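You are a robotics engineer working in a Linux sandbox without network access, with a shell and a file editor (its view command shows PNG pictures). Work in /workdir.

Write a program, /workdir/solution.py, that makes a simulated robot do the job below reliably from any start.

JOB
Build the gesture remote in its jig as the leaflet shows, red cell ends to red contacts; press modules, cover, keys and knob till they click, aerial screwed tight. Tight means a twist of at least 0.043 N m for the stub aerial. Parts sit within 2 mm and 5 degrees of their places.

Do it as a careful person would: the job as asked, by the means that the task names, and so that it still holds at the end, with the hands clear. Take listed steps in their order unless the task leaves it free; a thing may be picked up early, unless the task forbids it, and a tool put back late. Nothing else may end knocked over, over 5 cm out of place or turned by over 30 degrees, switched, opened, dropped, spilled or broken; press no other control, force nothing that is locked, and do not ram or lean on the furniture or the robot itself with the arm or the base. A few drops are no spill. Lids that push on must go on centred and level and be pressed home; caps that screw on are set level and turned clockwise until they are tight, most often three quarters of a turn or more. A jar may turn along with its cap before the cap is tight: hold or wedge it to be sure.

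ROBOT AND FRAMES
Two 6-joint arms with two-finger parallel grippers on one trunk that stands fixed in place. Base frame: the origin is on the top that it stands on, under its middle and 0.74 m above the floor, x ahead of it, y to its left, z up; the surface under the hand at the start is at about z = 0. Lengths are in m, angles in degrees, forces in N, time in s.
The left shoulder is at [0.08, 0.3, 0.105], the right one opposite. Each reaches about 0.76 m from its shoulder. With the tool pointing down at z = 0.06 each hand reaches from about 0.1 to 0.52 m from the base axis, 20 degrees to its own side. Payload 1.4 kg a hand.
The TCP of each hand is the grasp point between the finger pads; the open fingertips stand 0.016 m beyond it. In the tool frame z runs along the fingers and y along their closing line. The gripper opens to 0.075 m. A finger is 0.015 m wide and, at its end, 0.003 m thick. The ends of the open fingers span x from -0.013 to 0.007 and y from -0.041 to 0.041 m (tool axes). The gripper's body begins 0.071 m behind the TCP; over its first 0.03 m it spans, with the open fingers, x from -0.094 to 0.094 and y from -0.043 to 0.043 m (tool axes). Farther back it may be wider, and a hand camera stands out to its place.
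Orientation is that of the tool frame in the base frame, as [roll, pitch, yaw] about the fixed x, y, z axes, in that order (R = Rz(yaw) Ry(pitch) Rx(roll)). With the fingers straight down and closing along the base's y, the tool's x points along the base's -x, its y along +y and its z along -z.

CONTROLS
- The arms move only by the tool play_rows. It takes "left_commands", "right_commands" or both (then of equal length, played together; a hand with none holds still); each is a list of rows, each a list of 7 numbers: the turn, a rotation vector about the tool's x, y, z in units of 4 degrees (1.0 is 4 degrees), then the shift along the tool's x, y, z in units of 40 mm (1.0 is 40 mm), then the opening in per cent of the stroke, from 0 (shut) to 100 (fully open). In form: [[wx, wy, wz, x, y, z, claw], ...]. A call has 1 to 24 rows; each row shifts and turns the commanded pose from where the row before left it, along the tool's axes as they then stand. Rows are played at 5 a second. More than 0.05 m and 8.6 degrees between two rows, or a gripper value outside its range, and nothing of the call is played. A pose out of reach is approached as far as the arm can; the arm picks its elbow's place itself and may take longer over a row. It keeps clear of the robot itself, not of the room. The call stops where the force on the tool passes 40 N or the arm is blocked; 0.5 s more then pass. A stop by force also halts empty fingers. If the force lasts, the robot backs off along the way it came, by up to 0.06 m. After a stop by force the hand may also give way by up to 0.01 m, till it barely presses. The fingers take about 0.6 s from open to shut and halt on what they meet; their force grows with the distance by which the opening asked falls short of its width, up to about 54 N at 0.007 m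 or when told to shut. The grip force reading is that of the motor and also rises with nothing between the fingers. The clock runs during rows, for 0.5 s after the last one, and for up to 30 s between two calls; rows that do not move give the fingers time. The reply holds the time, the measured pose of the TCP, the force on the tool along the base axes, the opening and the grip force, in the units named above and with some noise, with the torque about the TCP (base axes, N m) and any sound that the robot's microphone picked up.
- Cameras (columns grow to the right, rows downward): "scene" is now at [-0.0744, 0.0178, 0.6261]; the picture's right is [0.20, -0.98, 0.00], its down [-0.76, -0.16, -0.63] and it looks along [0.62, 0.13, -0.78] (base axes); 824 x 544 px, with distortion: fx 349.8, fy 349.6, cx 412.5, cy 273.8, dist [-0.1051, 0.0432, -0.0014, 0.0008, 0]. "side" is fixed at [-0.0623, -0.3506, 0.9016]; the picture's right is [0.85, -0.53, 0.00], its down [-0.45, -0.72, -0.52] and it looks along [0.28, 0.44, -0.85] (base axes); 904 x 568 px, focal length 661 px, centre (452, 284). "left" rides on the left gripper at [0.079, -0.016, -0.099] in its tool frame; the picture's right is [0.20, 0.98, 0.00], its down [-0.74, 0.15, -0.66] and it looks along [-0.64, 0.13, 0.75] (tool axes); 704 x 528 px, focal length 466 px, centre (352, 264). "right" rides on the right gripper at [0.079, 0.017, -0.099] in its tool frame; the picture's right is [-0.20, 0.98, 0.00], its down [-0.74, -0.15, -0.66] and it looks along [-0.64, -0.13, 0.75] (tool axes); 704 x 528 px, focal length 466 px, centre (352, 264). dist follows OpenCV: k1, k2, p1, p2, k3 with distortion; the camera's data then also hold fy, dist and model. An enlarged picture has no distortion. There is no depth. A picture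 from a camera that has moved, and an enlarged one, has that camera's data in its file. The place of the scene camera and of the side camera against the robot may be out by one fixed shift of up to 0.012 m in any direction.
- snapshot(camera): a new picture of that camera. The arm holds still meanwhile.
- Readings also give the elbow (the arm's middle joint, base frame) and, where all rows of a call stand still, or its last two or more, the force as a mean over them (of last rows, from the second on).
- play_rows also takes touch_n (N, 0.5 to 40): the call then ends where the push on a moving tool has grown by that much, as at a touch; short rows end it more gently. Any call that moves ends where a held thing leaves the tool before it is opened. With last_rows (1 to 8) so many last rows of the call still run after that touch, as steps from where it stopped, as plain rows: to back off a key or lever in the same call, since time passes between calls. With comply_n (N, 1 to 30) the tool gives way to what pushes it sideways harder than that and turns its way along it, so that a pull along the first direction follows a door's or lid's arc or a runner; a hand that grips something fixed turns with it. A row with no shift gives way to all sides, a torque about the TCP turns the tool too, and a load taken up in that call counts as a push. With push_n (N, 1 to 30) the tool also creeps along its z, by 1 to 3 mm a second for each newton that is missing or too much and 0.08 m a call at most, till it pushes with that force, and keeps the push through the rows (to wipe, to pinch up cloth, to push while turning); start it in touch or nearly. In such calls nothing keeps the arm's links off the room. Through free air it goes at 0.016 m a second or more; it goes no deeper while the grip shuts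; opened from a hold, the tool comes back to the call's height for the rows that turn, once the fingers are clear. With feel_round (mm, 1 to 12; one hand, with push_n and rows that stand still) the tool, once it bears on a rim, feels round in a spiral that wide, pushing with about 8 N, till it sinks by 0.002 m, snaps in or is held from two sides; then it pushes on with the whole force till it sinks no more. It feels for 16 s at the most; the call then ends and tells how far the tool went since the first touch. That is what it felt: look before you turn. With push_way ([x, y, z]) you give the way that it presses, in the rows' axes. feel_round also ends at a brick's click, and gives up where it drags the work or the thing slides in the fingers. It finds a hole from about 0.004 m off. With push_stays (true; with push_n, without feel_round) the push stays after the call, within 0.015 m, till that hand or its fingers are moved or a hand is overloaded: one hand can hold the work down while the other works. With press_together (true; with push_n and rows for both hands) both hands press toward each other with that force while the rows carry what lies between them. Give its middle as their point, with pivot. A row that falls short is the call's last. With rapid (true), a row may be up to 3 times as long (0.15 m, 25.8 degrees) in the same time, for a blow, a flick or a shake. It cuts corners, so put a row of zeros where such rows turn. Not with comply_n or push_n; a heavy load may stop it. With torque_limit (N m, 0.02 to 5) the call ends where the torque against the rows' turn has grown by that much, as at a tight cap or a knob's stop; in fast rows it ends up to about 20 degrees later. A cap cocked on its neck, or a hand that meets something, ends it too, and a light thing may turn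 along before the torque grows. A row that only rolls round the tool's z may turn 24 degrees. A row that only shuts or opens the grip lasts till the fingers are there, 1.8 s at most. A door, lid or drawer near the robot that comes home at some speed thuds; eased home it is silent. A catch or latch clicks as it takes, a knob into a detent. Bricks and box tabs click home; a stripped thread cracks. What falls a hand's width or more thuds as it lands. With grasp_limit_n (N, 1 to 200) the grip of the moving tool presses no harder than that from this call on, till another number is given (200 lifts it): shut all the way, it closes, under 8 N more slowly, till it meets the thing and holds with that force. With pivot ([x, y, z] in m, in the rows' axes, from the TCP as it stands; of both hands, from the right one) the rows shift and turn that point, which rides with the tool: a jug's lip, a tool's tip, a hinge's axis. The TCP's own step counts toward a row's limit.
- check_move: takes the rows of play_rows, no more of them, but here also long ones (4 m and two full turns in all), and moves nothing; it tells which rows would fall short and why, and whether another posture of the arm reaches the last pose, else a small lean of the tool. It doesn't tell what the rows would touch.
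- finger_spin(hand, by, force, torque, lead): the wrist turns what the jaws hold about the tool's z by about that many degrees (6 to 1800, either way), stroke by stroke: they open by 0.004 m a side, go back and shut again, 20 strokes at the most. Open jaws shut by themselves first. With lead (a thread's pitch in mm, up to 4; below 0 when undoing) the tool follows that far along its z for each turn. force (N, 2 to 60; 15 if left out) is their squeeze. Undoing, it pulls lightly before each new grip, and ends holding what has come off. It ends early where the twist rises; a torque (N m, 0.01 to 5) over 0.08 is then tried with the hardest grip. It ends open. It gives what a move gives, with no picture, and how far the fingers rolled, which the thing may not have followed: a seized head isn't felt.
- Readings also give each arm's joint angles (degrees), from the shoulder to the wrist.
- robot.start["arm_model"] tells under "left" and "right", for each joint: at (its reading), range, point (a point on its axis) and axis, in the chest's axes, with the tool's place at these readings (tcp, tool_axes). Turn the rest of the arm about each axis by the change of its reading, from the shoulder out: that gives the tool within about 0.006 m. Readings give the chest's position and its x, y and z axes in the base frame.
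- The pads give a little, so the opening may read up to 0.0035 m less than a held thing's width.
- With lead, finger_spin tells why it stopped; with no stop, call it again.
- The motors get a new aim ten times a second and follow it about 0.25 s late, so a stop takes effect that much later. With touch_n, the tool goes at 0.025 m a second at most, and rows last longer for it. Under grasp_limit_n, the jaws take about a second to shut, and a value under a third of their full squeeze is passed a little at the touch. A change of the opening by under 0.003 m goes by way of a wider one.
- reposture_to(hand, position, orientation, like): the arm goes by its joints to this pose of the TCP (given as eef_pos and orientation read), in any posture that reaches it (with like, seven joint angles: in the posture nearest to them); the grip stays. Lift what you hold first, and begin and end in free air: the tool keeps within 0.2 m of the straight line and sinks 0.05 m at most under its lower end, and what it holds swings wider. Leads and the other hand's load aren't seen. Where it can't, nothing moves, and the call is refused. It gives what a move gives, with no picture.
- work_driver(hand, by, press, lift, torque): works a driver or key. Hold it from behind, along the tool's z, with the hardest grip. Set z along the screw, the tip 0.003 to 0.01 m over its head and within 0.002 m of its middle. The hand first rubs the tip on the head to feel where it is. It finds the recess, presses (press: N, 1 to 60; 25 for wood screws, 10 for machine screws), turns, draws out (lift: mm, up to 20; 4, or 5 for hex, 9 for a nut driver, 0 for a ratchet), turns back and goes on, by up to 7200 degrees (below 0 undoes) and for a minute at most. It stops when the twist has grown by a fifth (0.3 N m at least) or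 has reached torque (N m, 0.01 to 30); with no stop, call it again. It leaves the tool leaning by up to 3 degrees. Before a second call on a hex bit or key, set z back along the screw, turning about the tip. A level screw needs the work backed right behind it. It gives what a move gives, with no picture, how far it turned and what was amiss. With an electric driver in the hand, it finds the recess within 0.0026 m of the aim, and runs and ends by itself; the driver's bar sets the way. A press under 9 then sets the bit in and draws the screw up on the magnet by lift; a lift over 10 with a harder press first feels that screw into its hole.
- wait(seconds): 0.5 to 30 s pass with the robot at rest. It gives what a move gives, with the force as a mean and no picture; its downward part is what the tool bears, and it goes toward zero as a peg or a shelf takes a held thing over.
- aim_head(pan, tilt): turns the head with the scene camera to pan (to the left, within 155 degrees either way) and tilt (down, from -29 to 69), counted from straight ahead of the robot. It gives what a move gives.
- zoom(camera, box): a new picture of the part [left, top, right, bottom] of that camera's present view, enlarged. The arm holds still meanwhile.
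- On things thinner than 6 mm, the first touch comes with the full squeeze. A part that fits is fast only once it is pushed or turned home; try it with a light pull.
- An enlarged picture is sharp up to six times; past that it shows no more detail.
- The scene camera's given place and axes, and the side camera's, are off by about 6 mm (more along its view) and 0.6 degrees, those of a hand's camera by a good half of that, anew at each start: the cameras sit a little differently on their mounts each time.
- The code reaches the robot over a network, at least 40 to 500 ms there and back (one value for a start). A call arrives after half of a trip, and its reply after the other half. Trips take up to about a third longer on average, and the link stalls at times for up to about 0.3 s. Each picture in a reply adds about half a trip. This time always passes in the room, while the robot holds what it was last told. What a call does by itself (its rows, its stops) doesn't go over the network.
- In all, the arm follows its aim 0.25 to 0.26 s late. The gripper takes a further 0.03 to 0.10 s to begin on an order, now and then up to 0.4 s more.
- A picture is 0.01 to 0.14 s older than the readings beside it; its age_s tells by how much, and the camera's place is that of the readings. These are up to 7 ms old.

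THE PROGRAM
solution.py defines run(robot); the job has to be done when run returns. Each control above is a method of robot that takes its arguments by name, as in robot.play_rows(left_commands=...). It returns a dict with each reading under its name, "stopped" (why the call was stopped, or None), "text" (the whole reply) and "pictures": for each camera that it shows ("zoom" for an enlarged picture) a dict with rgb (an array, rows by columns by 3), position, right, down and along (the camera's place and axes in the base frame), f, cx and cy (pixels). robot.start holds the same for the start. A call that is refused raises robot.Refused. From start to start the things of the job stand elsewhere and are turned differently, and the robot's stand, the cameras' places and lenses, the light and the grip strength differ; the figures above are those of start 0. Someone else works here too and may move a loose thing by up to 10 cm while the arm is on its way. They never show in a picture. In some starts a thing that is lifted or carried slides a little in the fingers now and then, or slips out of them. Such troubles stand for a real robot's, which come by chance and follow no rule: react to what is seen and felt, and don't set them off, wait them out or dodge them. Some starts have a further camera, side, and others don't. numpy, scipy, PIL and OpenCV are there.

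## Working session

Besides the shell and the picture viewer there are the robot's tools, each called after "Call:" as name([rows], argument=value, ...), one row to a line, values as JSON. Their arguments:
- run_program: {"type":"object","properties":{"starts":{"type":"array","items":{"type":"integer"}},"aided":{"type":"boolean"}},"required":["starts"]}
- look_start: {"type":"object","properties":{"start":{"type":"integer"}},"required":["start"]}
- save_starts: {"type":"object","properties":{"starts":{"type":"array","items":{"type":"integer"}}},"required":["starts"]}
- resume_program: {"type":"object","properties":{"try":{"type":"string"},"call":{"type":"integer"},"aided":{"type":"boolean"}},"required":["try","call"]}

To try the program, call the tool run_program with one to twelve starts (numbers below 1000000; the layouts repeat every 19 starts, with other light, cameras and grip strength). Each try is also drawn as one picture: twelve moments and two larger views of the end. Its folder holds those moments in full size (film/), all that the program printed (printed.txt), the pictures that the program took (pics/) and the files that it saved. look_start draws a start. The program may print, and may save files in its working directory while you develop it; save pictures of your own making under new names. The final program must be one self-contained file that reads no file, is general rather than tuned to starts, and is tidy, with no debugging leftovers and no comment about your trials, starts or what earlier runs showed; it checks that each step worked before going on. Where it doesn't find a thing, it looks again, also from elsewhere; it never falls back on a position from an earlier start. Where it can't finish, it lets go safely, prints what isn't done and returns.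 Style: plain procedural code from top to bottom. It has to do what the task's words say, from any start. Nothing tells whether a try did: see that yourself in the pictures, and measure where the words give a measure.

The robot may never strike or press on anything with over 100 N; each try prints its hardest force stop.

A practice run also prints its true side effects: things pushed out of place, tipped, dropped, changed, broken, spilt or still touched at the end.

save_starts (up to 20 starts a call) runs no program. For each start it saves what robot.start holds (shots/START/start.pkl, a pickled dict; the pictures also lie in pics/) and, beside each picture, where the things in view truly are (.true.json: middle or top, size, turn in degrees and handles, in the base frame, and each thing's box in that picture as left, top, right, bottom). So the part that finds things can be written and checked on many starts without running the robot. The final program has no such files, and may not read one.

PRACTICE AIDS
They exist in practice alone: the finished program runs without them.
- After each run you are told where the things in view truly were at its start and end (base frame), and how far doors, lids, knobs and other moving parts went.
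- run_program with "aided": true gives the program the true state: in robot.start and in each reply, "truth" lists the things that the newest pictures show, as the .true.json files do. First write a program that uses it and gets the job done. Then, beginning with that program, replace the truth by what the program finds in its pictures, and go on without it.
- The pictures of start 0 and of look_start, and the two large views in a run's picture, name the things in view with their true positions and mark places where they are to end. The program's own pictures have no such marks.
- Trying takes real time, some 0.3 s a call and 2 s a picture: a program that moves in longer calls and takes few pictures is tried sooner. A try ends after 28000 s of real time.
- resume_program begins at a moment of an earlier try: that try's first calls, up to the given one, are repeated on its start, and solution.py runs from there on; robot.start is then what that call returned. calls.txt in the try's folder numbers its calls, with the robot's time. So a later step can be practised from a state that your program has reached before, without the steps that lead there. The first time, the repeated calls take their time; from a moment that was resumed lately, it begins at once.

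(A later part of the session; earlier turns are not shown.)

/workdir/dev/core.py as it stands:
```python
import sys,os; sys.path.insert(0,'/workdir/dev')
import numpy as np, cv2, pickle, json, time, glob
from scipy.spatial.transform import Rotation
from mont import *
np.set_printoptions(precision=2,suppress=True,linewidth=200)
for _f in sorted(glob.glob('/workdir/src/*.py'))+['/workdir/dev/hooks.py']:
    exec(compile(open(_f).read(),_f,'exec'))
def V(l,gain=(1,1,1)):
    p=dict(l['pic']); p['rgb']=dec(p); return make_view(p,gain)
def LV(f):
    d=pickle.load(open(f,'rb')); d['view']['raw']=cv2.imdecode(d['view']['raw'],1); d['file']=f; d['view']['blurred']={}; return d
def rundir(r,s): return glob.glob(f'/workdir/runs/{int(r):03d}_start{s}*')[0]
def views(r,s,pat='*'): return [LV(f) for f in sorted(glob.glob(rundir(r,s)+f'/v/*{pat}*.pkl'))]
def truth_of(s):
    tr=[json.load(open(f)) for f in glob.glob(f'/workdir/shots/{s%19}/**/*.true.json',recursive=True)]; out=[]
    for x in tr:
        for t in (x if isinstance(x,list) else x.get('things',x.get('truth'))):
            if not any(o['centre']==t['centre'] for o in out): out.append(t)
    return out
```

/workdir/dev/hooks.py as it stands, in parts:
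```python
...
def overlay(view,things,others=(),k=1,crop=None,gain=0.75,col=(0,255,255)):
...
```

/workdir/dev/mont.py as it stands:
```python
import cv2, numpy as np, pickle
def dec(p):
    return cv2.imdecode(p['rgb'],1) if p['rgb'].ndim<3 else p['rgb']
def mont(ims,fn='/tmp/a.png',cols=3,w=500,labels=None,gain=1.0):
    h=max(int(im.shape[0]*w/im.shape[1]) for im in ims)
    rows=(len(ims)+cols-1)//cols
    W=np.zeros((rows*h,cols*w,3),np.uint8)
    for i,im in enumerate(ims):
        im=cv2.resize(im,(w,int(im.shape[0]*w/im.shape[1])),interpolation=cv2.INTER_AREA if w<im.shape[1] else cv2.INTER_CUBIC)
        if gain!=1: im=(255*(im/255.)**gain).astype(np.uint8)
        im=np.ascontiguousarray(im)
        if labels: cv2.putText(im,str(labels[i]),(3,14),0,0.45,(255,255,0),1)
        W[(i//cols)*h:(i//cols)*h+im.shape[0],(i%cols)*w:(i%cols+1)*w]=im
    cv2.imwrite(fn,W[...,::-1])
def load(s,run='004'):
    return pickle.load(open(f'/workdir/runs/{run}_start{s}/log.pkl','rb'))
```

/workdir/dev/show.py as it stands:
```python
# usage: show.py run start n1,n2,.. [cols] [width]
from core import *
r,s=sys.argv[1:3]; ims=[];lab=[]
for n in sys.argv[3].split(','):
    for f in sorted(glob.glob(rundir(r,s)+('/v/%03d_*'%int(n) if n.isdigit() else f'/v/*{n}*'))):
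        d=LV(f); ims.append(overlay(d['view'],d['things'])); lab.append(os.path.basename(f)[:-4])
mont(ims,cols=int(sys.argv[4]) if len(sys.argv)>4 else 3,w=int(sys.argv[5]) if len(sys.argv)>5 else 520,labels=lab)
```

```bash
cd /workdir; grep -h ' felt ' runs/02[457]_start*/log.txt | cut -c1-62 | awk '{$1="";$2=""; print}' | sort | column -c 200; for k in module key cover board knob buzzer aerial; do echo -n "$k: "; grep -h "lowered .*$k" runs/02[457]_start*/log.txt | grep -v cell | sed 's/.* \(-\?[0-9.]*\)\]/\1/' | sort -n | awk '{a[NR]=$1} END{for(i=0;i<=10;i++) printf "%s ", a[int(1+(NR-1)*i/10)]; print "n",NR}'; done; ./lg 27 106 2000 'cover|pushed|pressed|reply' | awk '$1>600 && $1<725' | cut -c1-130
```

```text
module: -0.2 1.3 1.8 2.0 2.2 2.4 2.7 3.1 3.5 4.0 5.3 n 81
key: -0.3 0.5 0.8 1.0 1.1 1.2 1.5 1.6 1.8 2.3 4.4 n 138
cover: -1.1 -0.1 1.0 1.3 1.9 2.1 2.7 3.2 3.3 3.5 9.2 n 24
board: -0.7 0.2 1.1 1.7 2.5 3.4 3.8 4.3 4.6 5.3 6.2 n 57
knob: 0.3 0.4 0.7 0.8 0.8 1.0 1.1 1.2 1.3 1.5 2.6 n 22
buzzer: -0.3 0.0 0.2 0.4 0.4 0.6 0.9 1.3 1.4 1.7 2.0 n 24
aerial: 0.9 1.0 1.2 1.7 2.0 2.1 2.2 2.3 2.5 2.8 6.2 n 22
  602   59 over cover [0.1 -0.3 4.1]
  603   59 lowered cover [-0.2 -0.9 2.5]
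  605   59 pushed 7 [-0.0 -1.0 2.2] False
  608   59 pushed 11 [0.5 -1.6 -0.1] False
  610   59 pushed 16 [1.2 -1.9 -2.2] False
  613   60 placed cover [110.1 110.8 110.4] 0.75 [-0.6 -1.3 2.6 -0.4 1.1 0.2] off 1.19
  626   60 pressed 10 [-0.6 -1.2 2.2] False
  628   60 pressed 18 [-1.0 -1.6 1.5] False
  630   60 pressed 26 [-3.0 -2.1 -1.8] False
  634   60 placed cover [111.0 111.5 110.9] 0.77 [0.0 -1.2 2.4 -0.3 0.1 0.2] off 1.00
  646   60 pressed 10 [0.1 -1.2 1.1] False
  648   60 pressed 18 [0.1 -1.2 0.3] False
  650   60 pressed 26 [-1.6 -2.3 -2.4] False
  654   61 placed cover [102.2 111.2 111.0] 0.81 [0.1 -1.9 3.0 -0.9 0.7 0.3] off 1.74
  666   61 pressed 10 [-0.7 -0.6 2.4] False
  669   61 pressed 18 [-0.7 -0.9 1.8] False
  671   61 pressed 26 [-3.2 -1.6 -2.9] False
  673   61 placed cover [99.0 100.7 101.1] 0.66 [0.3 -0.8 2.2 -0.4 0.4 0.2] off 1.73
  673   61 NOT YET cover fast False off 1.73
  673   61 checkpoint 477 after cover
  682   61 placed cover [73.4 100.0 100.8] 0.67 [0.2 -0.5 4.1 0.4 1.7 -0.0] off 3.16
  695   61 pressed 10 [-0.2 1.2 3.3] False
  697   61 pressed 18 [-0.2 1.6 2.5] False
  699   61 pressed 26 [-2.6 1.9 -2.0] False
  703   62 placed cover [103.3 107.4 107.9] 0.74 [-0.2 -0.7 3.2 0.1 1.6 0.4] off 2.99
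  715   62 pressed 10 [-0.1 -0.5 2.1] False
  717   62   reply 505  {'heard': 'snap'} F [0.2 0.7 -0.5] [-3.3 -5.1 17.4]
  717   62 pressed 18 [-0.9 0.6 -1.8] True
  720   62 placed cover [105.2 100.6 100.4] 0.64 [0.0 0.1 -0.2 0.3 0.2 -0.1] off 0.55
  720   62 DONE cover fast True off 0.55
  720   62 checkpoint 508 after coverbash: column: command not found
```

```bash
cd /workdir; grep -h ' felt ' runs/02[457]_start*/log.txt | cut -c1-62 | sed 's/.*felt //; s/time.*//; s/ti*m*$//' | sort | paste - - - - | cut -c1-200; ./lg 27 110 2000 'cover|pushed|pressed|reply' | awk '$1>480 && $1<605' | cut -c1-110; for s in 107 112; do ./lg 27 $s 2000 'lowered cover|placed cover|pushed|pressed|reply|DONE cover|YET cover' | grep -A12 'lowered cover' | cut -c1-110; done
```

```text
aerial [-1.6 2.3 6.2] False 	blue key [-1.8 3.3 3.8] False 	board [-0.1 0.7 -3.6] False 	board [-0.2 -0.7 5.4] False 
board [-0.2 -1.2 1.8] False 	board [-0.4 3.0 4.5] False 	board [-0.5 1.7 2.6] False 	board [-0.7 -1.6 4.9] False 
board [-1.1 -0.1 2.4] False 	board [-1.2 -0.3 2.8] False 	board [-1.2 3.1 3.2] False 	board [-1.7 -1.7 -3.5] False 
board [-2.0 1.7 0.9] False 	board [-2.5 0.6 -0.5] False 	board [-3.2 -0.5 1.9] False 	board [-3.3 4.6 5.2] False 
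board [0.0 0.8 2.0] False 	board [0.0 1.0 0.4] False 	board [0.0 1.5 2.1] False 	board [0.2 0.6 5.5] False 
board [0.3 0.3 4.7] False 	board [0.5 -0.2 5.6] False 	board [0.6 1.1 3.1] False 	board [0.7 -2.0 -0.5] False 
board [1.0 -0.7 1.2] False 	board [1.0 2.0 5.1] False 	board [1.2 -1.0 0.9] False 	board [2.3 4.8 3.8] False 
green key [-1.8 -3.0 3.7] False 	radio module [-0.2 0.2 13.6] False 	radio module [0.2 -1.6 13.8] False 	screen module [-0.2 1.4 6.1] False 
screen module [-0.6 -0.4 0.8] True 	screen module [0.7 0.5 4.7] False 		
  483   55 over cover [0.1 -0.1 4.6]
  484   55 lowered cover [-0.7 0.2 3.5]
  486   55 pushed 7 [-0.6 0.3 3.3] False
  488   55 pushed 11 [0.1 -0.1 2.4] False
  491   55 pushed 16 [-0.3 0.1 1.5] False
  494   56 placed cover [74.5 107.7 107.6] 0.73 [-0.6 -0.6 3.4 -0.2 -1.0 0.2] off 1.97
  507   56 pressed 10 [-0.1 1.0 4.0] False
  510   56 pressed 18 [0.2 0.5 2.7] False
  512   56 pressed 26 [-1.4 -0.5 -0.3] False
  515   56 placed cover [76.9 103.6 104.0] 0.71 [-0.1 -0.7 3.2 0.0 -1.7 0.3] off 3.21
  527   56 pressed 10 [-0.2 -0.8 3.2] False
  529   56 pressed 18 [-0.2 -0.7 2.5] False
  531   56 pressed 26 [-1.6 -1.5 -0.8] False
  534   56 placed cover [72.0 101.1 99.0] 0.68 [-0.1 -0.5 3.2 0.0 -1.8 0.0] off 3.13
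  546   57 pressed 10 [-0.3 0.3 3.2] False
  549   57 pressed 18 [-1.1 0.4 1.6] False
  551   57 pressed 26 [-2.6 -0.2 -0.6] False
  554   57 placed cover [73.6 105.2 102.8] 0.74 [0.0 -0.0 2.9 -0.0 -1.8 0.3] off 3.27
  554   57 NOT YET cover fast False off 3.27
  554   57 checkpoint 397 after cover
  559   57 placed cover [69.7 94.9 94.5] 0.62 [-1.2 0.9 2.0 0.1 -1.3 -0.0] off 3.05
  572   57 pressed 10 [-1.1 -1.4 2.8] False
  574   57 pressed 18 [-0.6 -1.8 1.2] False
  576   57 pressed 26 [-1.7 -3.1 -1.3] False
  580   58 placed cover [105.1 104.8 104.8] 0.65 [-0.1 0.7 2.4 0.0 -2.2 -0.0] off 3.13
  592   58 pressed 10 [1.5 0.6 3.6] False
  594   58 pressed 18 [1.5 0.0 2.3] False
  596   58 pressed 26 [0.7 -0.9 -0.8] False
  598   58   reply 426  {'heard': 'snap'} F [-0.4 -0.1 0.0] [-4.9 -6.7 -2.5]
  600   58 placed cover [102.1 63.3 62.7] 0.71 [-0.1 0.5 -1.7 -0.2 -0.2 -0.0] off 0.62
  600   58 DONE cover fast True off 0.62
  600   58 checkpoint 429 after cover
  770   83 lowered cover [2.3 -1.0 -1.1]
  772   83 pushed 7 [2.4 -0.8 -0.6] False
  774   83 pushed 11 [2.2 -0.9 -0.7] False
  776   83 pushed 16 [2.4 -1.3 -1.3] False
  778   83   reply 543  {'heard': 'snap'} F [-0.7 -0.1 -0.5] [-5.0 -3.3 6.9]
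  780   83 placed cover [63.3 102.5 103.2] 0.70 [2.3 -1.1 -1.7 -0.1 -0.1 -0.2] off 3.35
  780   83 DONE cover fast True off 3.35
  814   85 pushed 7 [-0.7 -1.3 1.1] False
  816   85   reply 574  {'heard': 'snap'} F [0.5 0.0 0.0] [3.1 2.7 12.8]
  816   85 pushed 11 [-0.9 -1.1 -0.4] True
  852   87   reply 606  {'heard': 'snap'} F [-0.2 0.1 -0.2] [5.0 2.7 9.2]
  852   87 pushed 7 [-1.3 0.6 -0.0] True
 1080  103   reply 745  {'the right tool went since the first touch': [-0.0002, 0.0011, -0.0002]} F [0.5 -0.4 
  801   69 lowered cover [0.8 0.1 3.3]
  804   69 pushed 7 [1.4 -0.1 5.4] False
  806   69 pushed 11 [1.2 -0.2 4.9] False
  808   69 pushed 16 [1.4 -0.4 4.8] False
  812   69 placed cover [56.5 65.3 64.4] 0.24 [2.4 -1.7 1.2 -1.4 -0.7 -0.7] off 3.93
  812   69 NOT YET cover fast False off inf
  814   69 placed cover [57.4 62.3 64.6] 0.24 [1.0 1.4 6.4 0.9 -3.8 0.3] off 6.87
  814   69 NOT YET cover fast False off inf
  882   73 lowered cover [0.2 -0.4 -0.2]
  884   73   reply 592  {'heard': 'snap'} F [-0.3 -0.5 0.4] [2.3 1.7 7.7]
  884   73 pushed 7 [-0.7 -0.2 -3.4] True
  887   73 placed cover [119.7 113.7 113.7] 0.78 [0.0 -0.5 -0.8 -0.5 0.8 -0.3] off 1.00
  887   73 DONE cover fast True off 1.00
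  922   75   reply 622  {'heard': 'snap'} F [0.4 -0.8 0.6] [-0.9 0.3 6.6]
  922   75 pushed 7 [-1.1 0.4 -0.9] True
  958   77   reply 654  {'heard': 'snap'} F [-0.1 0.5 0.3] [3.4 2.8 9.8]
  958   77 pushed 7 [-0.5 -0.3 -0.7] True
  998   79   reply 687  {'heard': 'snap'} F [-0.2 0.1 0.9] [2.0 0.9 10.5]
  998   79 pushed 7 [-0.9 1.7 -0.1] True
 1059   81   reply 725  {'heard': 'snap'} F [-0.7 -4.8 13.0] [-0.3 -1.5 0.8]
 1059   81 pushed 7 [0.8 0.6 -1.7] True
```

```bash
cd /workdir; ./lg 27 111 2000 'plan screen|ERR|grip|look screen|stopped|in hand screen' | awk '$1>500' | cut -c1-175 | head -70; ls runs/027_start111/v | grep screen | tr '\n' ' '
```

```text
  519   67 plan screen module left 12.96 False tilt 39.79 263.21 61.09  (to [120.0 -40.0 11.3] 15.00)
  527   68 look screen module (0.54 0.20) [2.3 -3.3 0.5] 18.06 0.04
  527   68 plan screen module none [192.0 -276.2 11.7] 18.06
  527   69 plan screen module left 30.04 False tilt 24.57 10.13 173.96 rough (to [120.0 5.0 8.4] 12.71)
  538   69 look screen module (0.48 0.42) [-1.8 -2.6 2.8] 18.95 2.51
  538   70 plan screen module right 7.23 False tilt 15.59 411.64 61.60  (to [270.0 -175.0 25.3] 5.00)
  555   71 look screen module (0.61 0.78) [2.0 -1.1 0.3] 17.06 0.71
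  555   72 plan screen module left 37.06 False tilt 23.76 776.68 28.91 rough (to [120.0 5.0 8.4] 12.71)
  571   72 look screen module (0.53 0.53) [-3.1 2.2 2.5] 18.85 2.09
  571   73 plan screen module right 14.44 False tilt 15.65 414.00 61.07  (to [270.0 -175.0 25.3] 5.00)
  589   74 look screen module (0.62 0.80) [2.0 -2.3 0.1] 16.94 0.56
  589   74 plan screen module left 37.17 False tilt 23.76 777.14 29.68 rough (to [120.0 5.0 8.4] 12.71)
  605   75 look screen module (0.54 0.56) [-3.1 2.0 2.7] 18.91 2.15
  605   75 ERR 383 found no steady way to grip the screen module 
  605   76 plan screen module right 7.24 False tilt 15.71 412.58 61.13  (to [270.0 -175.0 25.3] 5.00)
  623   77 look screen module (0.62 0.80) [2.1 -1.4 0.2] 16.64 0.76
  623   77 plan screen module left 32.25 False tilt 23.76 782.79 29.72 rough (to [120.0 5.0 8.4] 12.71)
  642   78 look screen module (0.54 0.58) [-2.4 1.8 1.3] 18.60 0.81
  642   79 plan screen module left 32.08 False tilt 24.70 9.60 2.13 rough (to [120.0 5.0 8.4] 12.71)
  650   79 ERR 404 the fingers did not get round the screen module 
  650   80 plan screen module left 34.54 False tilt 24.70 7.10 1.33 rough (to [120.0 5.0 8.4] 12.71)
  653   80 look screen module (0.45 0.35) [-0.3 -1.7 0.3] 18.32 0.19
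  653   81 plan screen module right 8.16 False tilt 14.28 411.33 54.54  (to [270.0 -175.0 24.9] 0.00)
  669   82 look screen module (0.69 0.85) [1.5 -1.5 1.0] 16.61 1.37
  669   82 plan screen module left 33.63 False tilt 22.52 785.68 28.55 rough (to [120.0 5.0 8.4] 12.71)
  688   83 look screen module (0.55 0.54) [-3.2 2.2 2.2] 17.91 1.88
  688   84 plan screen module left 34.65 False tilt 23.43 10.96 1.35 rough (to [120.0 5.0 8.4] 12.71)
  698   84 grip 27.69 0.00 [0.7 -2.3 3.8] gap 5.00
  700   84 ERR 429 the fingers missed the screen module 
  714   84 grip 18.00 17.30 [-0.8 0.3 -0.5] gap 5.00
  755   86 grip 18.00 17.00 [-1.0 0.2 -0.8] gap 5.00
  794   89 grip 16.00 15.90 [0.4 0.7 -1.5] gap 5.00
  818   91 plan screen module right 37.12 False tilt 1.25 416.39 81.07 rough (to [270.0 -175.0 26.6] 5.32)
  830   92 look screen module (0.76 0.88) [-7.0 -8.9 -2.5] 40.28 0.32
  830   93 plan screen module right 31.81 False tilt 30.28 9.15 40.67  (to [270.0 -175.0 24.9] 0.00)
  837   93 ERR 534 the right hand did not get through 
  837   94 plan screen module right 33.82 False tilt 30.28 37.78 0.69  (to [270.0 -175.0 24.9] 0.00)
  841   94 ERR 537 the right hand did not get through 
  841   95 plan screen module right 36.31 False tilt 30.28 42.23 0.48  (to [270.0 -175.0 24.9] 0.00)
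  845   95 ERR 540 the right hand did not get through 
  845   96 plan screen module right 38.81 False tilt 30.28 44.40 0.41  (to [270.0 -175.0 24.9] 0.00)
  848   96 ERR 543 the right hand did not get through 
  848   97 plan screen module right 39.37 False tilt 27.22 40.42 33.00 rough (to [270.0 -175.0 26.1] 5.37)
  853   98 look screen module (0.62 0.77) [-3.6 3.6 0.3] 38.99 0.57
  853   98 plan screen module right 18.77 False tilt 1.09 8.53 41.55  (to [270.0 -175.0 25.7] 10.00)
  857   99 look screen module (0.71 0.86) [0.4 -2.0 -0.1] 39.84 -0.31
  857  100 plan screen module right 36.63 False tilt 19.85 2.17 20.91  (to [270.0 -175.0 25.3] 5.00)
  863  100 ERR 552 the fingers did not get round the screen module 
  863  101 plan screen module right 38.94 False tilt 19.85 29.28 9.34  (to [270.0 -175.0 25.3] 5.00)
  868  102 look screen module (0.81 0.81) [-0.8 0.3 0.5] 38.92 0.56
  868  102 plan screen module right 36.95 False tilt 18.93 17.00 1.57  (to [270.0 -175.0 25.3] 5.00)
  873  102 ERR 561 the fingers did not get round the screen module 
  873  103 plan screen module left 38.68 False tilt 38.92 800.15 85.19  (to [120.0 -40.0 6.9] 0.00)
  890  104 look screen module (0.57 0.70) [-2.1 4.3 0.7] 38.82 1.04
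  890  105 plan screen module right 19.69 False tilt 1.18 415.19 55.96  (to [270.0 -175.0 25.7] 10.00)
  906  106 look screen module (0.71 0.82) [3.5 -5.3 0.8] 39.51 0.42
  906  106 plan screen module right 39.67 False tilt 26.58 13.00 41.86 rough (to [270.0 -175.0 26.1] 5.37)
  912  107 look screen module (0.65 0.77) [-2.9 4.8 0.3] 39.03 0.51
  912  108 plan screen module right 25.68 False tilt 1.03 8.06 41.23  (to [270.0 -175.0 25.7] 10.00)
  917  108 look screen module (0.71 0.86) [-0.1 -1.9 0.2] 39.69 -0.12
  917  109 plan screen module right 22.18 False tilt 0.76 2.66 1.70  (to [270.0 -175.0 25.7] 10.00)
  926  109 ERR 588 the fingers did not get round the screen module 
  926  110 plan screen module right 24.41 False tilt 0.76 5.46 0.45  (to [270.0 -175.0 25.7] 10.00)
  930  110 look screen module (0.72 0.85) [0.6 0.6 -0.5] 39.75 -0.61
  930  111 plan screen module right 39.58 False tilt 26.83 8.08 41.95 rough (to [270.0 -175.0 26.1] 5.37)
  935  112 look screen module (0.64 0.77) [-0.3 1.9 0.4] 38.94 0.66
  935  113 plan screen module right 38.75 False tilt 25.90 1.28 1.96 rough (to [270.0 -175.0 26.1] 5.37)
  944  113 grip 57.14 0.00 [1.1 0.4 0.4] gap 2.50
  947  113 ERR 602 the fingers missed the screen module 
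  947  114 plan screen module right 40.15 False tilt 18.95 9.86 33.04  (to [270.0 -175.0 25.3] 5.00)
089_look_screen_module.pkl 090_look_screen_module.pkl 091_look_screen_module.pkl 092_look_screen_module.pkl 093_look_screen_module.pkl 094_look_screen_module.pkl 095_look_screen_module.pkl 096_look_screen_module.pkl 097_look_screen_module.pkl 098_look_screen_module.pkl 099_look_screen_module.pkl 121_look_screen_module.pkl 122_look_screen_module.pkl 123_look_screen_module.pkl 124_look_screen_module.pkl 125_look_screen_module.pkl 126_look_screen_module.pkl 127_look_screen_module.pkl 128_look_screen_module.pkl 129_look_screen_module.pkl 130_look_screen_module.pkl 
```

```bash
cd /workdir; python dev/show.py 27 111 91,92,99,121,123,128 3 520; sed -n '/^def play/,/^def glide/p' src/45_motion.py; ./lg 27 111 2000 'reply' | awk '$1>830 && $1<850' | cut -c1-250; ./lg 27 105 2000 'plan|ERR|reply|look' | awk '$1>150' | cut -c1-200 | sed -n 1,30p
```

```text
def play(job, arm, rows, still=0, **options):
    """Play rows, and make sure that nothing was lost or run into on the way."""
    rows = [[float(x) for x in row] + [arm['claw']] for row in list(rows) + [np.zeros(6)] * still]
    arm['parked'] = None
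    for first in range(0, len(rows), 24):
        reply = note_reply(job, job['robot'].play_rows(**{arm['side'] + '_commands': rows[first:first + 24]}, **options))
        part, emptied = arm['held'], 'left the tool' in str(reply['stopped'])
        if part is not None and (emptied or arm['opening'] < 4 * MM):
            arm['held'] = None
            raise RuntimeError('the %s slipped from the fingers' % part['name'])
        if part is not None and arm['opening'] < arm['held width'] - 5 * MM:
            arm['held width'] = arm['opening']
            raise RuntimeError('the %s turned in the fingers' % part['name'])
        if emptied:
            return
        if reply['stopped'] and not {'touch_n', 'feel_round'} & set(options):
            raise RuntimeError('the %s hand was stopped' % arm['side'])


def glide(job, arm, T, still=1, stride=0.04, **options):
  834   93   reply 532  {'right hand out of reach, approached as far as the arm can': "row 9 (row 9: the arm would meet the robot's body; short by 0.004 m and 0.0 degrees)"} F [1.7 2.0 0.3] 
  836   93   reply 533  {'right hand out of reach, approached as far as the arm can': "row 3 (row 3: the arm would meet the robot's body; short by 0.033 m and 0.0 degrees)"} F [1.4 1.8 1.6] 
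  837   93   reply 534  {'right hand out of reach, approached as far as the arm can': "row 4 (row 4: the arm would meet the robot's body; short by 0.038 m and 0.0 degrees)"} F [1.4 1.5 0.7] 
  839   94   reply 535  {'right hand out of reach, approached as far as the arm can': "row 2 (row 2: the arm would meet the robot's body; short by 0.019 m and 0.0 degrees)"} F [1.4 1.7 0.2] 
  840   94   reply 536  {'right hand out of reach, approached as far as the arm can': "row 2 (row 2: the arm would meet the robot's body; short by 0.021 m and 0.0 degrees)"} F [1.6 0.8 0.9] 
  841   94   reply 537  {'right hand out of reach, approached as far as the arm can': "row 2 (row 2: the arm would meet the robot's body; short by 0.024 m and 0.0 degrees)"} F [2.1 1.9 0.0] 
  843   95   reply 538  {'right hand out of reach, approached as far as the arm can': "row 2 (row 2: the arm would meet the robot's body; short by 0.025 m and 0.0 degrees)"} F [1.5 1.1 0.2] 
  844   95   reply 539  {'right hand out of reach, approached as far as the arm can': "row 1 (row 1: the arm would meet the robot's body; short by 0.026 m and 0.0 degrees)"} F [1.2 1.8 0.3] 
  845   95   reply 540  {'right hand out of reach, approached as far as the arm can': "row 1 (row 1: the arm would meet the robot's body; short by 0.025 m and 0.0 degrees)"} F [0.9 0.0 0.0] 
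  847   96   reply 541  {'right hand out of reach, approached as far as the arm can': "row 1 (row 1: the arm would meet the robot's body; short by 0.026 m and 0.0 degrees)"} F [0.8 0.4 0.2] 
  848   96   reply 542  {'right hand out of reach, approached as far as the arm can': "row 1 (row 1: the arm would meet the robot's body; short by 0.025 m and 0.0 degrees)"} F [1.1 0.9 0.9] 
  848   96   reply 543  {'right hand out of reach, approached as far as the arm can': "row 1 (row 1: the arm would meet the robot's body; short by 0.026 m and 0.0 degrees)"} F [-0.2 0.6 -0.5
  172   41 plan cell left 0.97 True tilt 9.74 324.85 88.82  
  186   42 look cell (0.63 0.69) [-4.8 -1.5 -1.8] 20.35 16.29
  186   42 plan cell left 0.19 True tilt 9.90 6.81 0.92  
  352   58 plan cell none [105.7 308.7 7.0] 0.14
  374   59 look cell (0.45 0.13) [3.7 0.4 3.2] 1.17 2.83
  374   60 plan cell left 56.89 False tilt 30.00 308.41 45.56 rough (to [300.0 410.0 10.2] 11.08)
  395   60   reply 257 stopped in row 19 (left hand): the arm was blocked (arm near the robot's body); the commanded pose is now the   F [-0.3 -0.1 -1.7] [-0.5 -0.8 -0.4]
  395   60 ERR 257 the left hand was stopped 
  395   61 plan cell left 59.00 False tilt 30.00 71.14 24.57 rough (to [300.0 410.0 10.2] 11.08)
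  398   61   reply 258  {'left hand out of reach, approached as far as the arm can': "row 10 (row 10: the arm would meet the robot's body; short by 0.008 m and 7.0 degrees)"} F [0.4 -0.9 1.1
  400   61   reply 259  {'left hand out of reach, approached as far as the arm can': "row 8 (row 8: the arm would meet the robot's body; short by 0.005 m and 5.0 degrees)"} F [1.7 -1.4 2.9] 
  403   61   reply 260  {'left hand out of reach, approached as far as the arm can': "row 8 (row 8: the arm would meet the robot's body; short by 0.007 m and 7.0 degrees)"} F [2.0 -0.1 1.9] 
  403   61 ERR 260 the left hand did not get through 
  403   62 plan cell left 61.59 False tilt 30.00 79.42 33.39 rough (to [300.0 410.0 10.2] 11.08)
  406   62   reply 261  {'left hand out of reach, approached as far as the arm can': "row 9 (row 9: the arm would meet the robot's body; short by 0.008 m and 7.0 degrees)"} F [0.5 0.7 1.4] [
  408   62   reply 262  {'left hand out of reach, approached as far as the arm can': "row 9 (row 9: the arm would meet the robot's body; short by 0.007 m and 7.0 degrees)"} F [0.7 -0.3 1.1] 
  410   62   reply 263  {'left hand out of reach, approached as far as the arm can': "row 8 (row 8: the arm would meet the robot's body; short by 0.006 m and 6.0 degrees)"} F [1.0 0.2 2.2] [
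  410   62 ERR 263 the left hand did not get through 
  410   62 plan cell left 64.09 False tilt 30.00 82.03 36.52 rough (to [300.0 410.0 10.2] 11.08)
  413   63   reply 264  {'left hand out of reach, approached as far as the arm can': "row 9 (row 9: the arm would meet the robot's body; short by 0.007 m and 7.0 degrees)"} F [1.4 -2.4 1.6] 
  416   63   reply 265  {'left hand out of reach, approached as far as the arm can': "row 10 (row 10: the arm would meet the robot's body; short by 0.007 m and 7.0 degrees)"} F [0.7 -0.3 1.8
  418   63   reply 266  {'left hand out of reach, approached as far as the arm can': "row 8 (row 8: the arm would meet the robot's body; short by 0.004 m and 4.0 degrees)"} F [-0.3 1.6 1.3] 
  418   63 ERR 266 the left hand did not get through 
  418   63 plan cell left 66.59 False tilt 30.00 80.90 34.69 rough (to [300.0 410.0 10.2] 11.08)
  421   63   reply 267  {'left hand out of reach, approached as far as the arm can': "row 9 (row 9: the arm would meet the robot's body; short by 0.008 m and 7.0 degrees)"} F [0.1 -0.4 2.0] 
  424   63   reply 268  {'left hand out of reach, approached as far as the arm can': "row 9 (row 9: the arm would meet the robot's body; short by 0.007 m and 7.0 degrees)"} F [-0.5 0.9 2.8] 
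  426   63   reply 269  {'left hand out of reach, approached as far as the arm can': "row 9 (row 9: the arm would meet the robot's body; short by 0.007 m and 7.0 degrees)"} F [0.1 1.0 2.3] [
  426   63 ERR 269 the left hand did not get through 
  426   64 plan cell left 69.09 False tilt 30.00 79.90 33.52 rough (to [300.0 410.0 10.2] 11.08)
  429   64   reply 270  {'left hand out of reach, approached as far as the arm can': "row 9 (row 9: the arm would meet the robot's body; short by 0.007 m and 7.0 degrees)"} F [0.3 0.3 1.4] [
```

View /tmp/a.png

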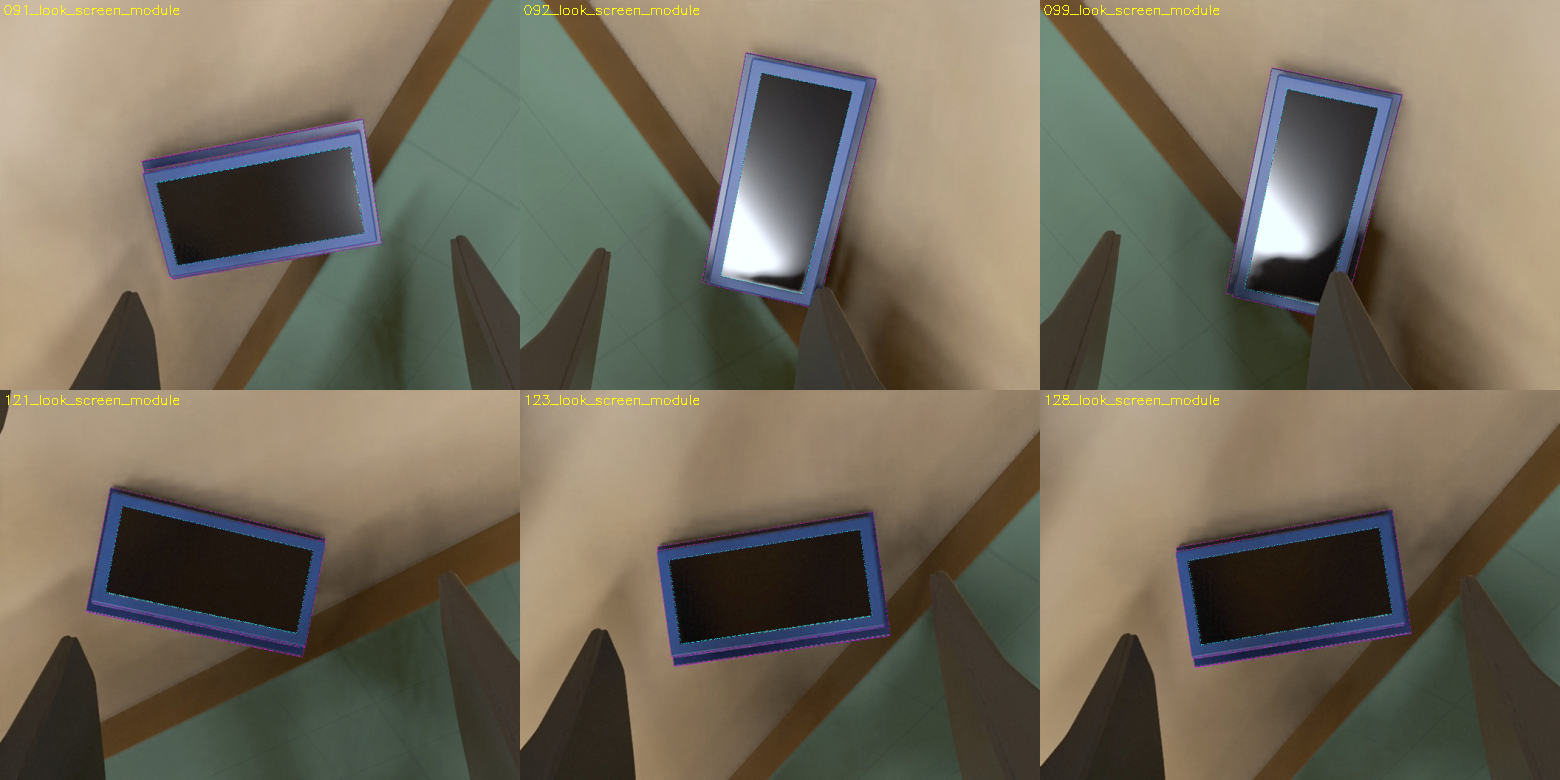

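```bash
cd /workdir; cat src/40_room.py | grep -v '^$'; sed -n '/^def glide/,/^def settle/p;/^def lifted/,$p' src/45_motion.py | grep -v '^$'
```

```text
# ---------------------------------------------------------------- what stands in the hands' way
def done_parts(job, *kinds):
    return [part for part in job['parts'] if part['done'] and part['kind'] in kinds]
def lying_free(job):
    """The fitted parts that nothing holds in place as yet."""
    return [] if done_parts(job, 'cover') else done_parts(job, 'board') or done_parts(job, 'cell')
def built_solids(job):
    """What can be seen of the remote as far as it is built, in its own frame."""
    if done_parts(job, 'cover'):
        solids, shown = set_at(place_at(0, 0, BOARD_SEAT), STEMS), done_parts(job, 'cover', 'key', 'knob', 'aerial')
    else:
        solids, shown = [] if done_parts(job, 'board') else TRAY_INSIDE, lying_free(job)
    return TRAY + solids + [solid for part in shown for solid in set_at(part['place'], part['solids'])]
def update_bench(job):
    """Bring the shapes up to date; the board carries the modules that are on it."""
    board = next(part for part in job['parts'] if part['kind'] == 'board')
    board['solids'] = BOARD + [solid for part in done_parts(job, 'module')
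                               for solid in set_at(inverse(board['place']) @ part['place'], part['solids'])]
    board['shape'] = make_shape(board['solids'])
    job['remote shape'], job['bench shape'] = make_shape(built_solids(job)), make_shape(built_solids(job) + JIG + MAT)
def loose_things(job, but=None):
    return [(part['shape'], part['T']) for part in job['parts']
            if part['T'] is not None and not part['done'] and part is not but]
def fixed_things(job):
    feet = [cone('black', *(arm['foot'][:2] + arm['errors'][6:8]) / MM, 0, 70, 76) for arm in job['arms']]
    posts = feet + [cone('black', 0, 0, 0, 40, 100), cone('black', 0, 0, 0, 600, 50)]
    return [(job['bench shape'], job['bench']), (make_shape(PEGS + RAILS + LEAFLET + WALL), job['bench']), (make_shape(posts), np.eye(4))]
def within_mat(job, points):
    """How far points lie inside the mat's edge, in m."""
    right, away, _ = np.moveaxis(carry(inverse(job['bench']), points), -1, 0)
    return np.minimum(0.34 - np.abs(right), 0.16 - np.abs(away - 0.015))
def on_table(job, point):
    right, away, _ = carry(inverse(job['bench']), point) / MM
    return TABLE_ENDS[0] < right < TABLE_ENDS[1] and away < 200 and point[0] > 0.02
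def height_map(things, centre, half, step):
    """The heights of the things' tops on a square grid."""
    corner, size = centre[:2] - half, int(2 * half / step) + 1
    heights, outlines = np.zeros((size, size), np.float32), []
    for shape, T in things:
        points = carry(T, shape['corners'])
        cells = np.round((points[:, :2] - corner) / step * 16).astype(np.int32)
        outlines += [(points[ring, 2].max(), cells[ring]) for ring in shape['rings']]
    for top, cells in sorted(outlines, key=lambda outline: outline[0]):
        cv2.fillConvexPoly(heights, cv2.convexHull(cells), float(top), shift=4)
    return {'corner': corner, 'step': step, 'heights': heights}
def widened(chart, margin):
    size = 2 * int(round(margin / chart['step'])) + 1
    return {**chart, 'heights': cv2.dilate(chart['heights'], cv2.getStructuringElement(cv2.MORPH_ELLIPSE, (size, size)))}
def heights_at(chart, points):
    cells = np.clip(((points[..., :2] - chart['corner']) / chart['step'] + 0.5).astype(int), 0, len(chart['heights']) - 1)
    return chart['heights'][cells[..., 1], cells[..., 0]]
def hand_outline():
    """Points on the hand in its own frame, with how far each moves out with the held width and with the gap beside it."""
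    points = []
    for z, least, thick in [(15.5, -4, 2), (12.5, -7, 2.8), (9, -10, 3.6), (4, -14.5, 4.5), (-2, -20, 5.4), (-10, -27, 6.5),
                            (-22, -37.5, 11), (-38, -52, 17.5), (-52, -95, 26)]:
        for side in (-1, 1):
            along = np.linspace(least, 7, int(np.ceil((7 - least) / (5 if z > -12 else 15))) + 1)
            points += [(x, side * thick, z, side, side) for x in along]
            points += [(x, side * 0.7, z, side, side * out) for x in (along if z > 15 else (least, 7)) for out in (0, 0.7)]
    points += [(x, y, -55, 0, 0) for x in (-95, -65, -30, 0) for y in (-42, -20, 0, 20, 42)]
    points += [(x, y, z, 0, 0) for x, z in [(72, -90), (100, -100)] for y in (-32, -10, 10, 32)]
    points += [(x, y, -170, 0, 0) for x in (-80, -10) for y in (-40, 40)]
    return np.array(points) * [MM, MM, MM, 1, 1]
HAND = hand_outline()
def hand_points(T, width, gap):
    sideways = HAND[:, 3] * np.asarray(width)[..., None] / 2 + HAND[:, 4] * gap
    return carry(T, HAND[:, :3]) + sideways[..., None] * T[..., None, :3, 1]
def surroundings(job, centre, but):
    """Height maps round a place, each with the cost of a hand that is clear of it but not of the one before."""
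    fixed = fixed_things(job)
    hard, both = [height_map(things, centre, 0.22, MM) for things in (fixed, fixed + loose_things(job, but))]
    return [(widened(both, 4 * MM), 0.0), (widened(both, 2 * MM), 0.6), (widened(both, MM), 1.5), (both, 4.0),
            (widened(hard, MM), 9.0), (hard, 12.0)]
def crowding(charts, T, widths, gap):
    """The cost of the hand's nearness to other things at each of the poses."""
    cost = np.full(len(T), np.inf)
    for first in range(0, len(T), 1500):
        which = np.arange(first, min(first + 1500, len(T)))
        points = hand_points(T[which], widths[which], gap)
        for chart, price in charts:
            clear = (points[..., 2] > heights_at(chart, points) + 1.2 * MM).all(1)
            cost[which[clear]] = price
            which, points = which[~clear], points[~clear]
    return cost
HAND_BALLS = np.array([(-44, 0, -120, 45), (82, 20, -114, 19)] + [(x, side * y, z, radius) for side in (-1, 1) for x, y, z, radius in [
    (-84, 52, -58, 18), (-44, 40, -50, 24), (-5, 42, -60, 26), (-7, 33, -2, 17)]]) * MM
BALL_RADII = np.r_[np.array([48, 45, 40, 40, 50, 60, 45, 35, 35, 42, 50]) * MM, HAND_BALLS[:, 3]]
POST_BALLS = np.array([[-0.15 * z, 0, z, 0.025 if z else 0.06] for z in np.arange(0, 0.6, 0.04)])
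def arm_balls(arm, q):
    """The centres of balls that cover an arm, from its foot to its hand."""
    shoulder, elbow, wrist, centre = np.moveaxis(arm_points(arm, q), -2, 0)
    links = [a + (b - a) * share for a, b in ((shoulder, elbow), (elbow, wrist)) for share in (0.25, 0.5, 0.75, 1.0)]
    foot = np.broadcast_to(arm['foot'] + 0.04 * UP, shoulder.shape)
    hand = carry(forward(arm, q), HAND_BALLS[:, :3] * [1, -arm['outward'], 1])
    return np.concatenate([np.stack([foot, shoulder] + links + [centre], -2), hand], -2)
def rod_gap(points, first, last, radius):
    """How far points lie outside a round rod between two ends."""
    along = last - first
    share = np.clip(np.sum((points - first) * along, -1, keepdims=True) / np.sum(along * along, -1, keepdims=True), 0, 1)
    return np.linalg.norm(points - first - share * along, axis=-1) - radius
def body_gap(arm, q):
    """How far an arm keeps from its own foot and upper arm, the head's post, the other arm and the wall."""
    balls = arm_balls(arm, q).astype(np.float32)
    hand, foot = balls[..., 11:, :], arm['foot']
    others = np.linalg.norm(balls[..., 3:, None, :] - arm['keep off'][:, :3].astype(np.float32), axis=-1) - arm['keep off'][:, 3]
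    plate = np.stack([hand[..., 0] - foot[0] - 0.04, np.abs(np.abs(hand[..., 1]) - abs(foot[1])) - 0.103, hand[..., 2] - 0.05], -1)
    own = np.minimum.reduce([rod_gap(hand, foot, foot + 0.07 * UP, 0.045), rod_gap(hand, balls[..., 1:2, :], balls[..., 5:6, :], 0.04),
                             np.linalg.norm(plate.clip(0), axis=-1)])
    return np.minimum.reduce([(others.min(-1) - BALL_RADII[3:]).min(-1), (own - BALL_RADII[11:]).min(-1),
                              (arm['wall'] - balls[..., 1] - BALL_RADII).min(-1)])
def rest_pose(arm, swing):
    return tool_pose(arm['foot'] + turn(UP, swing * arm['outward']) @ [0.33, 0, 0.2], swing * arm['outward'], 15)
def mark_out(job):
    """Choose how far aside each arm rests, and note what the other must then keep off."""
    for arm in job['arms']:
        arm['wall'], arm['keep off'] = carry(job['bench'], [TABLE_ENDS[0] * MM, 0, 0])[1] - 0.015, POST_BALLS
        swings = np.arange(-10, 101, 5)
        clear = np.array([body_gap(arm, joints_for(arm, rest_pose(arm, swing))) > 0.025 for swing in swings])
        arm['rest'] = swings[max(np.cumprod(clear).sum() - 1, 0)]
    for arm, other in zip(job['arms'], job['arms'][::-1]):
        arm['keep off'] = np.r_[POST_BALLS, np.c_[arm_balls(other, joints_for(other, rest_pose(other, other['rest']))), BALL_RADII]]
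def strain(arm, T, rise=0.03):
    """The cost of tool poses to an arm that must also get that far above them."""
    q = joints_to_reach(arm, np.stack([T, shifted(T, rise * UP)]))
    room, elbow = joint_room(q).min(0), np.nan_to_num(np.degrees(q[..., 2]).min(0))
    gap = np.full(room.shape, -1.0)
    gap[room > 1] = body_gap(arm, q[0][room > 1])
    cost = ((angle_between(T[..., :3, 2], -UP) / 28) ** 2 + 1.5 * np.clip(1 - room / 7, 0, None)
            + np.clip(45 - elbow, 0, None) / 12 + 4 * np.clip(1 - gap / 0.035, 0, None) ** 2 + np.clip(9 - gap / MM, 0, None))
    return np.where(gap > -0.008, cost, np.inf)
def glide(job, arm, T, still=1, stride=0.04, **options):
    play(job, arm, rows_through(arm, [command_for(arm, T)], stride), still, **options)
def settle(job, arm, T, within=0.6, tries=3):
def lifted(arm, q, floor, pull):
    """Joint angles with the tool at least that high and drawn in, leaning it outward as far as the wrist needs."""
    T = forward(arm, q)
    across = turn(UP, np.degrees(q[:, 0])) @ ASIDE
    spots = T[:, :3, 3] + np.clip(floor - T[:, 2, 3], 0, None)[:, None] * UP - pull[:, None] * np.cross(across, UP)
    trials = joints_for(arm, pose(spots, turn(across, -np.arange(0, 62, 2.0)[:, None]) @ T[:, :3, :3]))
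    fits = joint_room(trials) >= np.minimum(joint_room(q) - 0.01, 1.0)
    return np.where(fits.any(0)[:, None], trials[fits.argmax(0), np.arange(len(q))], q)
def above(arm, T, rise):
    """A pose that far over T, leant outward if the arm needs it."""
    q = joints_for(arm, command_for(arm, T))[None]
    return arm['fix'] @ true_pose(arm, lifted(arm, q, forward(arm, q)[0, 2, 3] + rise, np.zeros(1))[0])
def lift(job, arm, rise):
    """Rise straight out of a tight place: the joints that turn back are led through their play at once."""
    q, top = joints_for(arm, arm['read']), above(arm, hand_pose(arm), rise)
    goal = joints_for(arm, command_for(arm, top))
    lead = np.clip(goal - q, -1.5 * JOINT_PLAY, 1.5 * JOINT_PLAY)
    play(job, arm, rows_through(arm, forward(arm, np.linspace(q, goal, int(rise / 0.008) + 2)[1:] + lead)), 1)
    if miss(arm, top)[2] < -6:
        glide(job, arm, top)
def load_points(arm):
    """Points on the hand and what it holds, in the tool frame."""
    points = hand_points(np.eye(4), max(arm['opening'], arm['claw'] * 0.00075 * (arm['held'] is None)), 0.0)[::3]
    if arm['held'] is None:
        return points
    shape = arm['held']['shape']
    grid = np.stack(np.meshgrid(*[np.linspace(a, b, int((b - a) / 0.025) + 2) for a, b in zip(shape['low'], shape['high'])]), -1)
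    return np.vstack([points, carry(arm['in hand'], grid.reshape(-1, 3))])
def route(job, arm, goal):
    """Joint angles on a way up, across and down to the goal's, clear of everything."""
    start = joints_for(arm, arm['read'])
    ends = forward(arm, np.array([start, goal]))
    mm, degrees = apart(*ends)
    far = mm > 60 or degrees > 30
    chart = widened(height_map(fixed_things(job) + loose_things(job, arm['held']), np.array([0.2, 0.0]), 0.8, 0.005), 0.012)
    share = np.linspace(0, 1, int(max(mm / 25, np.degrees(np.abs(goal - start)).max() / 5)) + 2)
    between, points, best = start + share[:, None] * (goal - start), load_points(arm), (np.inf, None)
    for floor in np.arange(ends[:, 2, 3].min(), 0.27, 0.015):
        for pull in (0, 0.04, -0.04, 0.08, -0.09):
            if 10 * (floor + abs(pull)) < best[0]:
                way = lifted(arm, between, floor, pull * np.clip(3 * np.sin(np.pi * share), 0, 1))
                swept = carry(true_pose(arm, way), points)
                sunk = np.maximum(heights_at(chart, swept) + 0.012, 0.072 * far) - swept[..., 2]
                risk = np.clip(np.maximum(sunk.max(1), 0.015 - body_gap(arm, way)), 0, 0.02).sum()
                cost = 10 * (floor + abs(pull)) + 100 * risk
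                best = min(best, (cost, way), key=lambda pair: pair[0])
    rise = [lifted(arm, np.array([q] * 4), np.linspace(z, forward(arm, top)[2, 3], 5)[:4], np.zeros(4))
            for q, z, top in [(start, ends[0, 2, 3], best[1][0]), (goal, ends[1, 2, 3], best[1][-1])]]
    return np.vstack([rise[0], best[1], rise[1][::-1]])
def thinned(commands):
    """The poses without those that a single row can pass by."""
    kept = [commands[0]]
    for here, then in zip(commands[1:], commands[2:]):
        mm, degrees = apart(then, kept[-1])
        legs = np.diff([kept[-1][:3, 3], here[:3, 3], then[:3, 3]], axis=0)
        if mm > 39 or degrees > 7.9 or np.linalg.norm(np.cross(*legs)) > 0.004 * max(mm * MM, 0.002):
            kept.append(here)
    return kept[1:] + [commands[-1]]
def travel(job, arm, T):
    """Take the hand to a pose by a safe way, with the other arm parked."""
    if apart(hand_pose(arm), T)[0] > 60:
        arm['fix'] = np.eye(4)
    goal = joints_for(arm, command_for(arm, T))
    for _ in range(3):
        play(job, arm, rows_through(arm, thinned(forward(arm, route(job, arm, goal)))), 1)
        mm, degrees = apart(hand_pose(arm), T)
        if mm < 20 and degrees < 6:
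            return settle(job, arm, T, 2.5)
        log(job, 'travel fell short', mm, degrees)  #DEV
    raise RuntimeError('the %s hand did not get through' % arm['side'])
def park(job, arm, short_by=0):
    """Put an arm aside, out of the other's way and the scene camera's."""
    swing = max(arm['rest'] - short_by, -25)
    if arm['parked'] != swing:
        travel(job, arm, rest_pose(arm, swing))
        arm['parked'] = swing
def take_turn(job, arm):
    """Clear the bench for this arm."""
    for other in job['arms']:
        if other is not arm:
            park(job, other)
```

```bash
cd /workdir; for f in runs/02[2457]_start*/log.txt; do grep -E ' plan | grip |ERR' $f | awk -v f=$f '/ plan /{p=$0; next} p~/rough/{print substr(f,6,12), substr(p,11,50), "=>", substr($0,11,60); p=""}'; done | grep -v 'start105\|start111' | cut -c1-150; sed -n 1,25p dev/t13.py
```

```text
025_start79/  plan buzzer right 28.19 False tilt 35.02 696.28 1 =>  ERR 877 the buzzer is not where it was 
025_start79/  plan buzzer left 36.09 False tilt 5.99 10.18 27.7 =>  ERR 907 the buzzer is not where it was 
025_start82/  plan cell left 26.34 False tilt 6.98 10.98 17.25  =>  grip 25.71 1.00 [0.9 1.1 3.0] gap 3.50
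025_start82/  plan cell right 30.64 False tilt 15.75 10.68 12.7 =>  grip 25.71 13.20 [4.4 3.0 0.6] gap 2.50
025_start85/  plan green key right 25.44 False tilt 14.44 1.41  =>  grip 15.97 14.90 [-0.7 0.3 -0.3] gap 2.50
025_start92/  plan screen module left 29.51 False tilt 22.61 1. =>  grip 27.75 23.10 [-0.0 -2.3 3.9] gap 5.00
025_start94/  plan cell left 27.07 False tilt 15.88 4.46 0.84 r =>  ERR 154 the fingers did not get round the cell 
027_start107  plan yellow key right 35.49 False tilt 0.00 5.60  =>  grip 16.06 14.60 [-0.1 0.2 -0.2] gap 2.50
from core import *
cams=pickle.load(open('dev/cams.pkl','rb'))
NAMES={'red-tipped cell':'cell','main board':'board','remote cover':'cover','speed knob':'knob'}
def from_truth(job,truth):
    for t in truth:
        n=NAMES.get(t['name'],t['name'].replace(' cap','')); p=[p for p in job['parts'] if p['name']==n and p['T'] is None]
        if not p: continue
        p=p[0]; tl=t['tilt']; R=turn(UP,t['yaw'])
        if n=='cell': R=R@turn(ASIDE,tl if tl<50 else 0)
        else: R=R@turn(AHEAD,tl)
        p['T']=pose(t['centre'],R)@pose(-p['shape']['middle'])
    job['parts'][-1]['T']=job['bench']@place_at(-294,-75,0)
def mock(s):
    st=pickle.load(open(f'shots/{s}/start.pkl','rb'))
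    job={'arms':[make_arm(st,h) for h in('left','right')],'parts':make_parts(),'bench':cams[s,'scene'][1] if s!=5 else cams[1,'scene'][1]}
    update_bench(job); mark_out(job); from_truth(job,truth_of(s)); return job
if __name__=='__main__':
  for s in map(int,sys.argv[1:]):
    job=mock(s); out=[]; t0=time.time()
    for p in job['parts']:
        if p['T'] is None: out.append(p['name']+' unseen'); p['done']=True; update_bench(job); continue
        txt=p['name'][:6]
        for k in range(5):
            pl=plan_part(job,p)
            if pl is None: add_rough_grips(p); pl=plan_part(job,p); txt+=' rough'
```

```bash
cd /workdir; ls runs/027_start105/v | tail -8; python - <<'EOF'
import sys; sys.path.insert(0,'dev')
from core import *
fs=sorted(glob.glob('runs/027_start105/v/*look_cell*'))[-1:]
ims=[overlay(LV(f)['view'],LV(f)['things']) for f in fs]
import glob
for f in sorted(glob.glob('shots/10/pics/*side.png'))+sorted(glob.glob('shots/10/pics/*scene.png')):
    ims.append(cv2.imread(f)[:,:,::-1].copy())
mont(ims,cols=3,w=600)
st=pickle.load(open('shots/10/start.pkl','rb')); print(st['arm_model']['left'] if 0 else '', st.get('chest position'))
EOF
grep -h "foot" src/20_arm.py | head -3
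```

```text
084_close_black.pkl
085_close_black.pkl
086_close_black.pkl
087_scan_left.pkl
088_close_black.pkl
089_scan_left.pkl
090_close_red.pkl
091_look_cell.pkl
 [-0.0, 0.0001, 0.1052]
# The errors of an arm: joint offsets, shift and turn of its foot, shift and turn of its tool, sag of two joints.
    foot, shoulder, _, elbow, wrist, tilt, roll = np.array(model['point']) + start['chest position']
    return {'side': side, 'outward': np.sign(foot[1]), 'foot': foot * [1, 1, 0],
```

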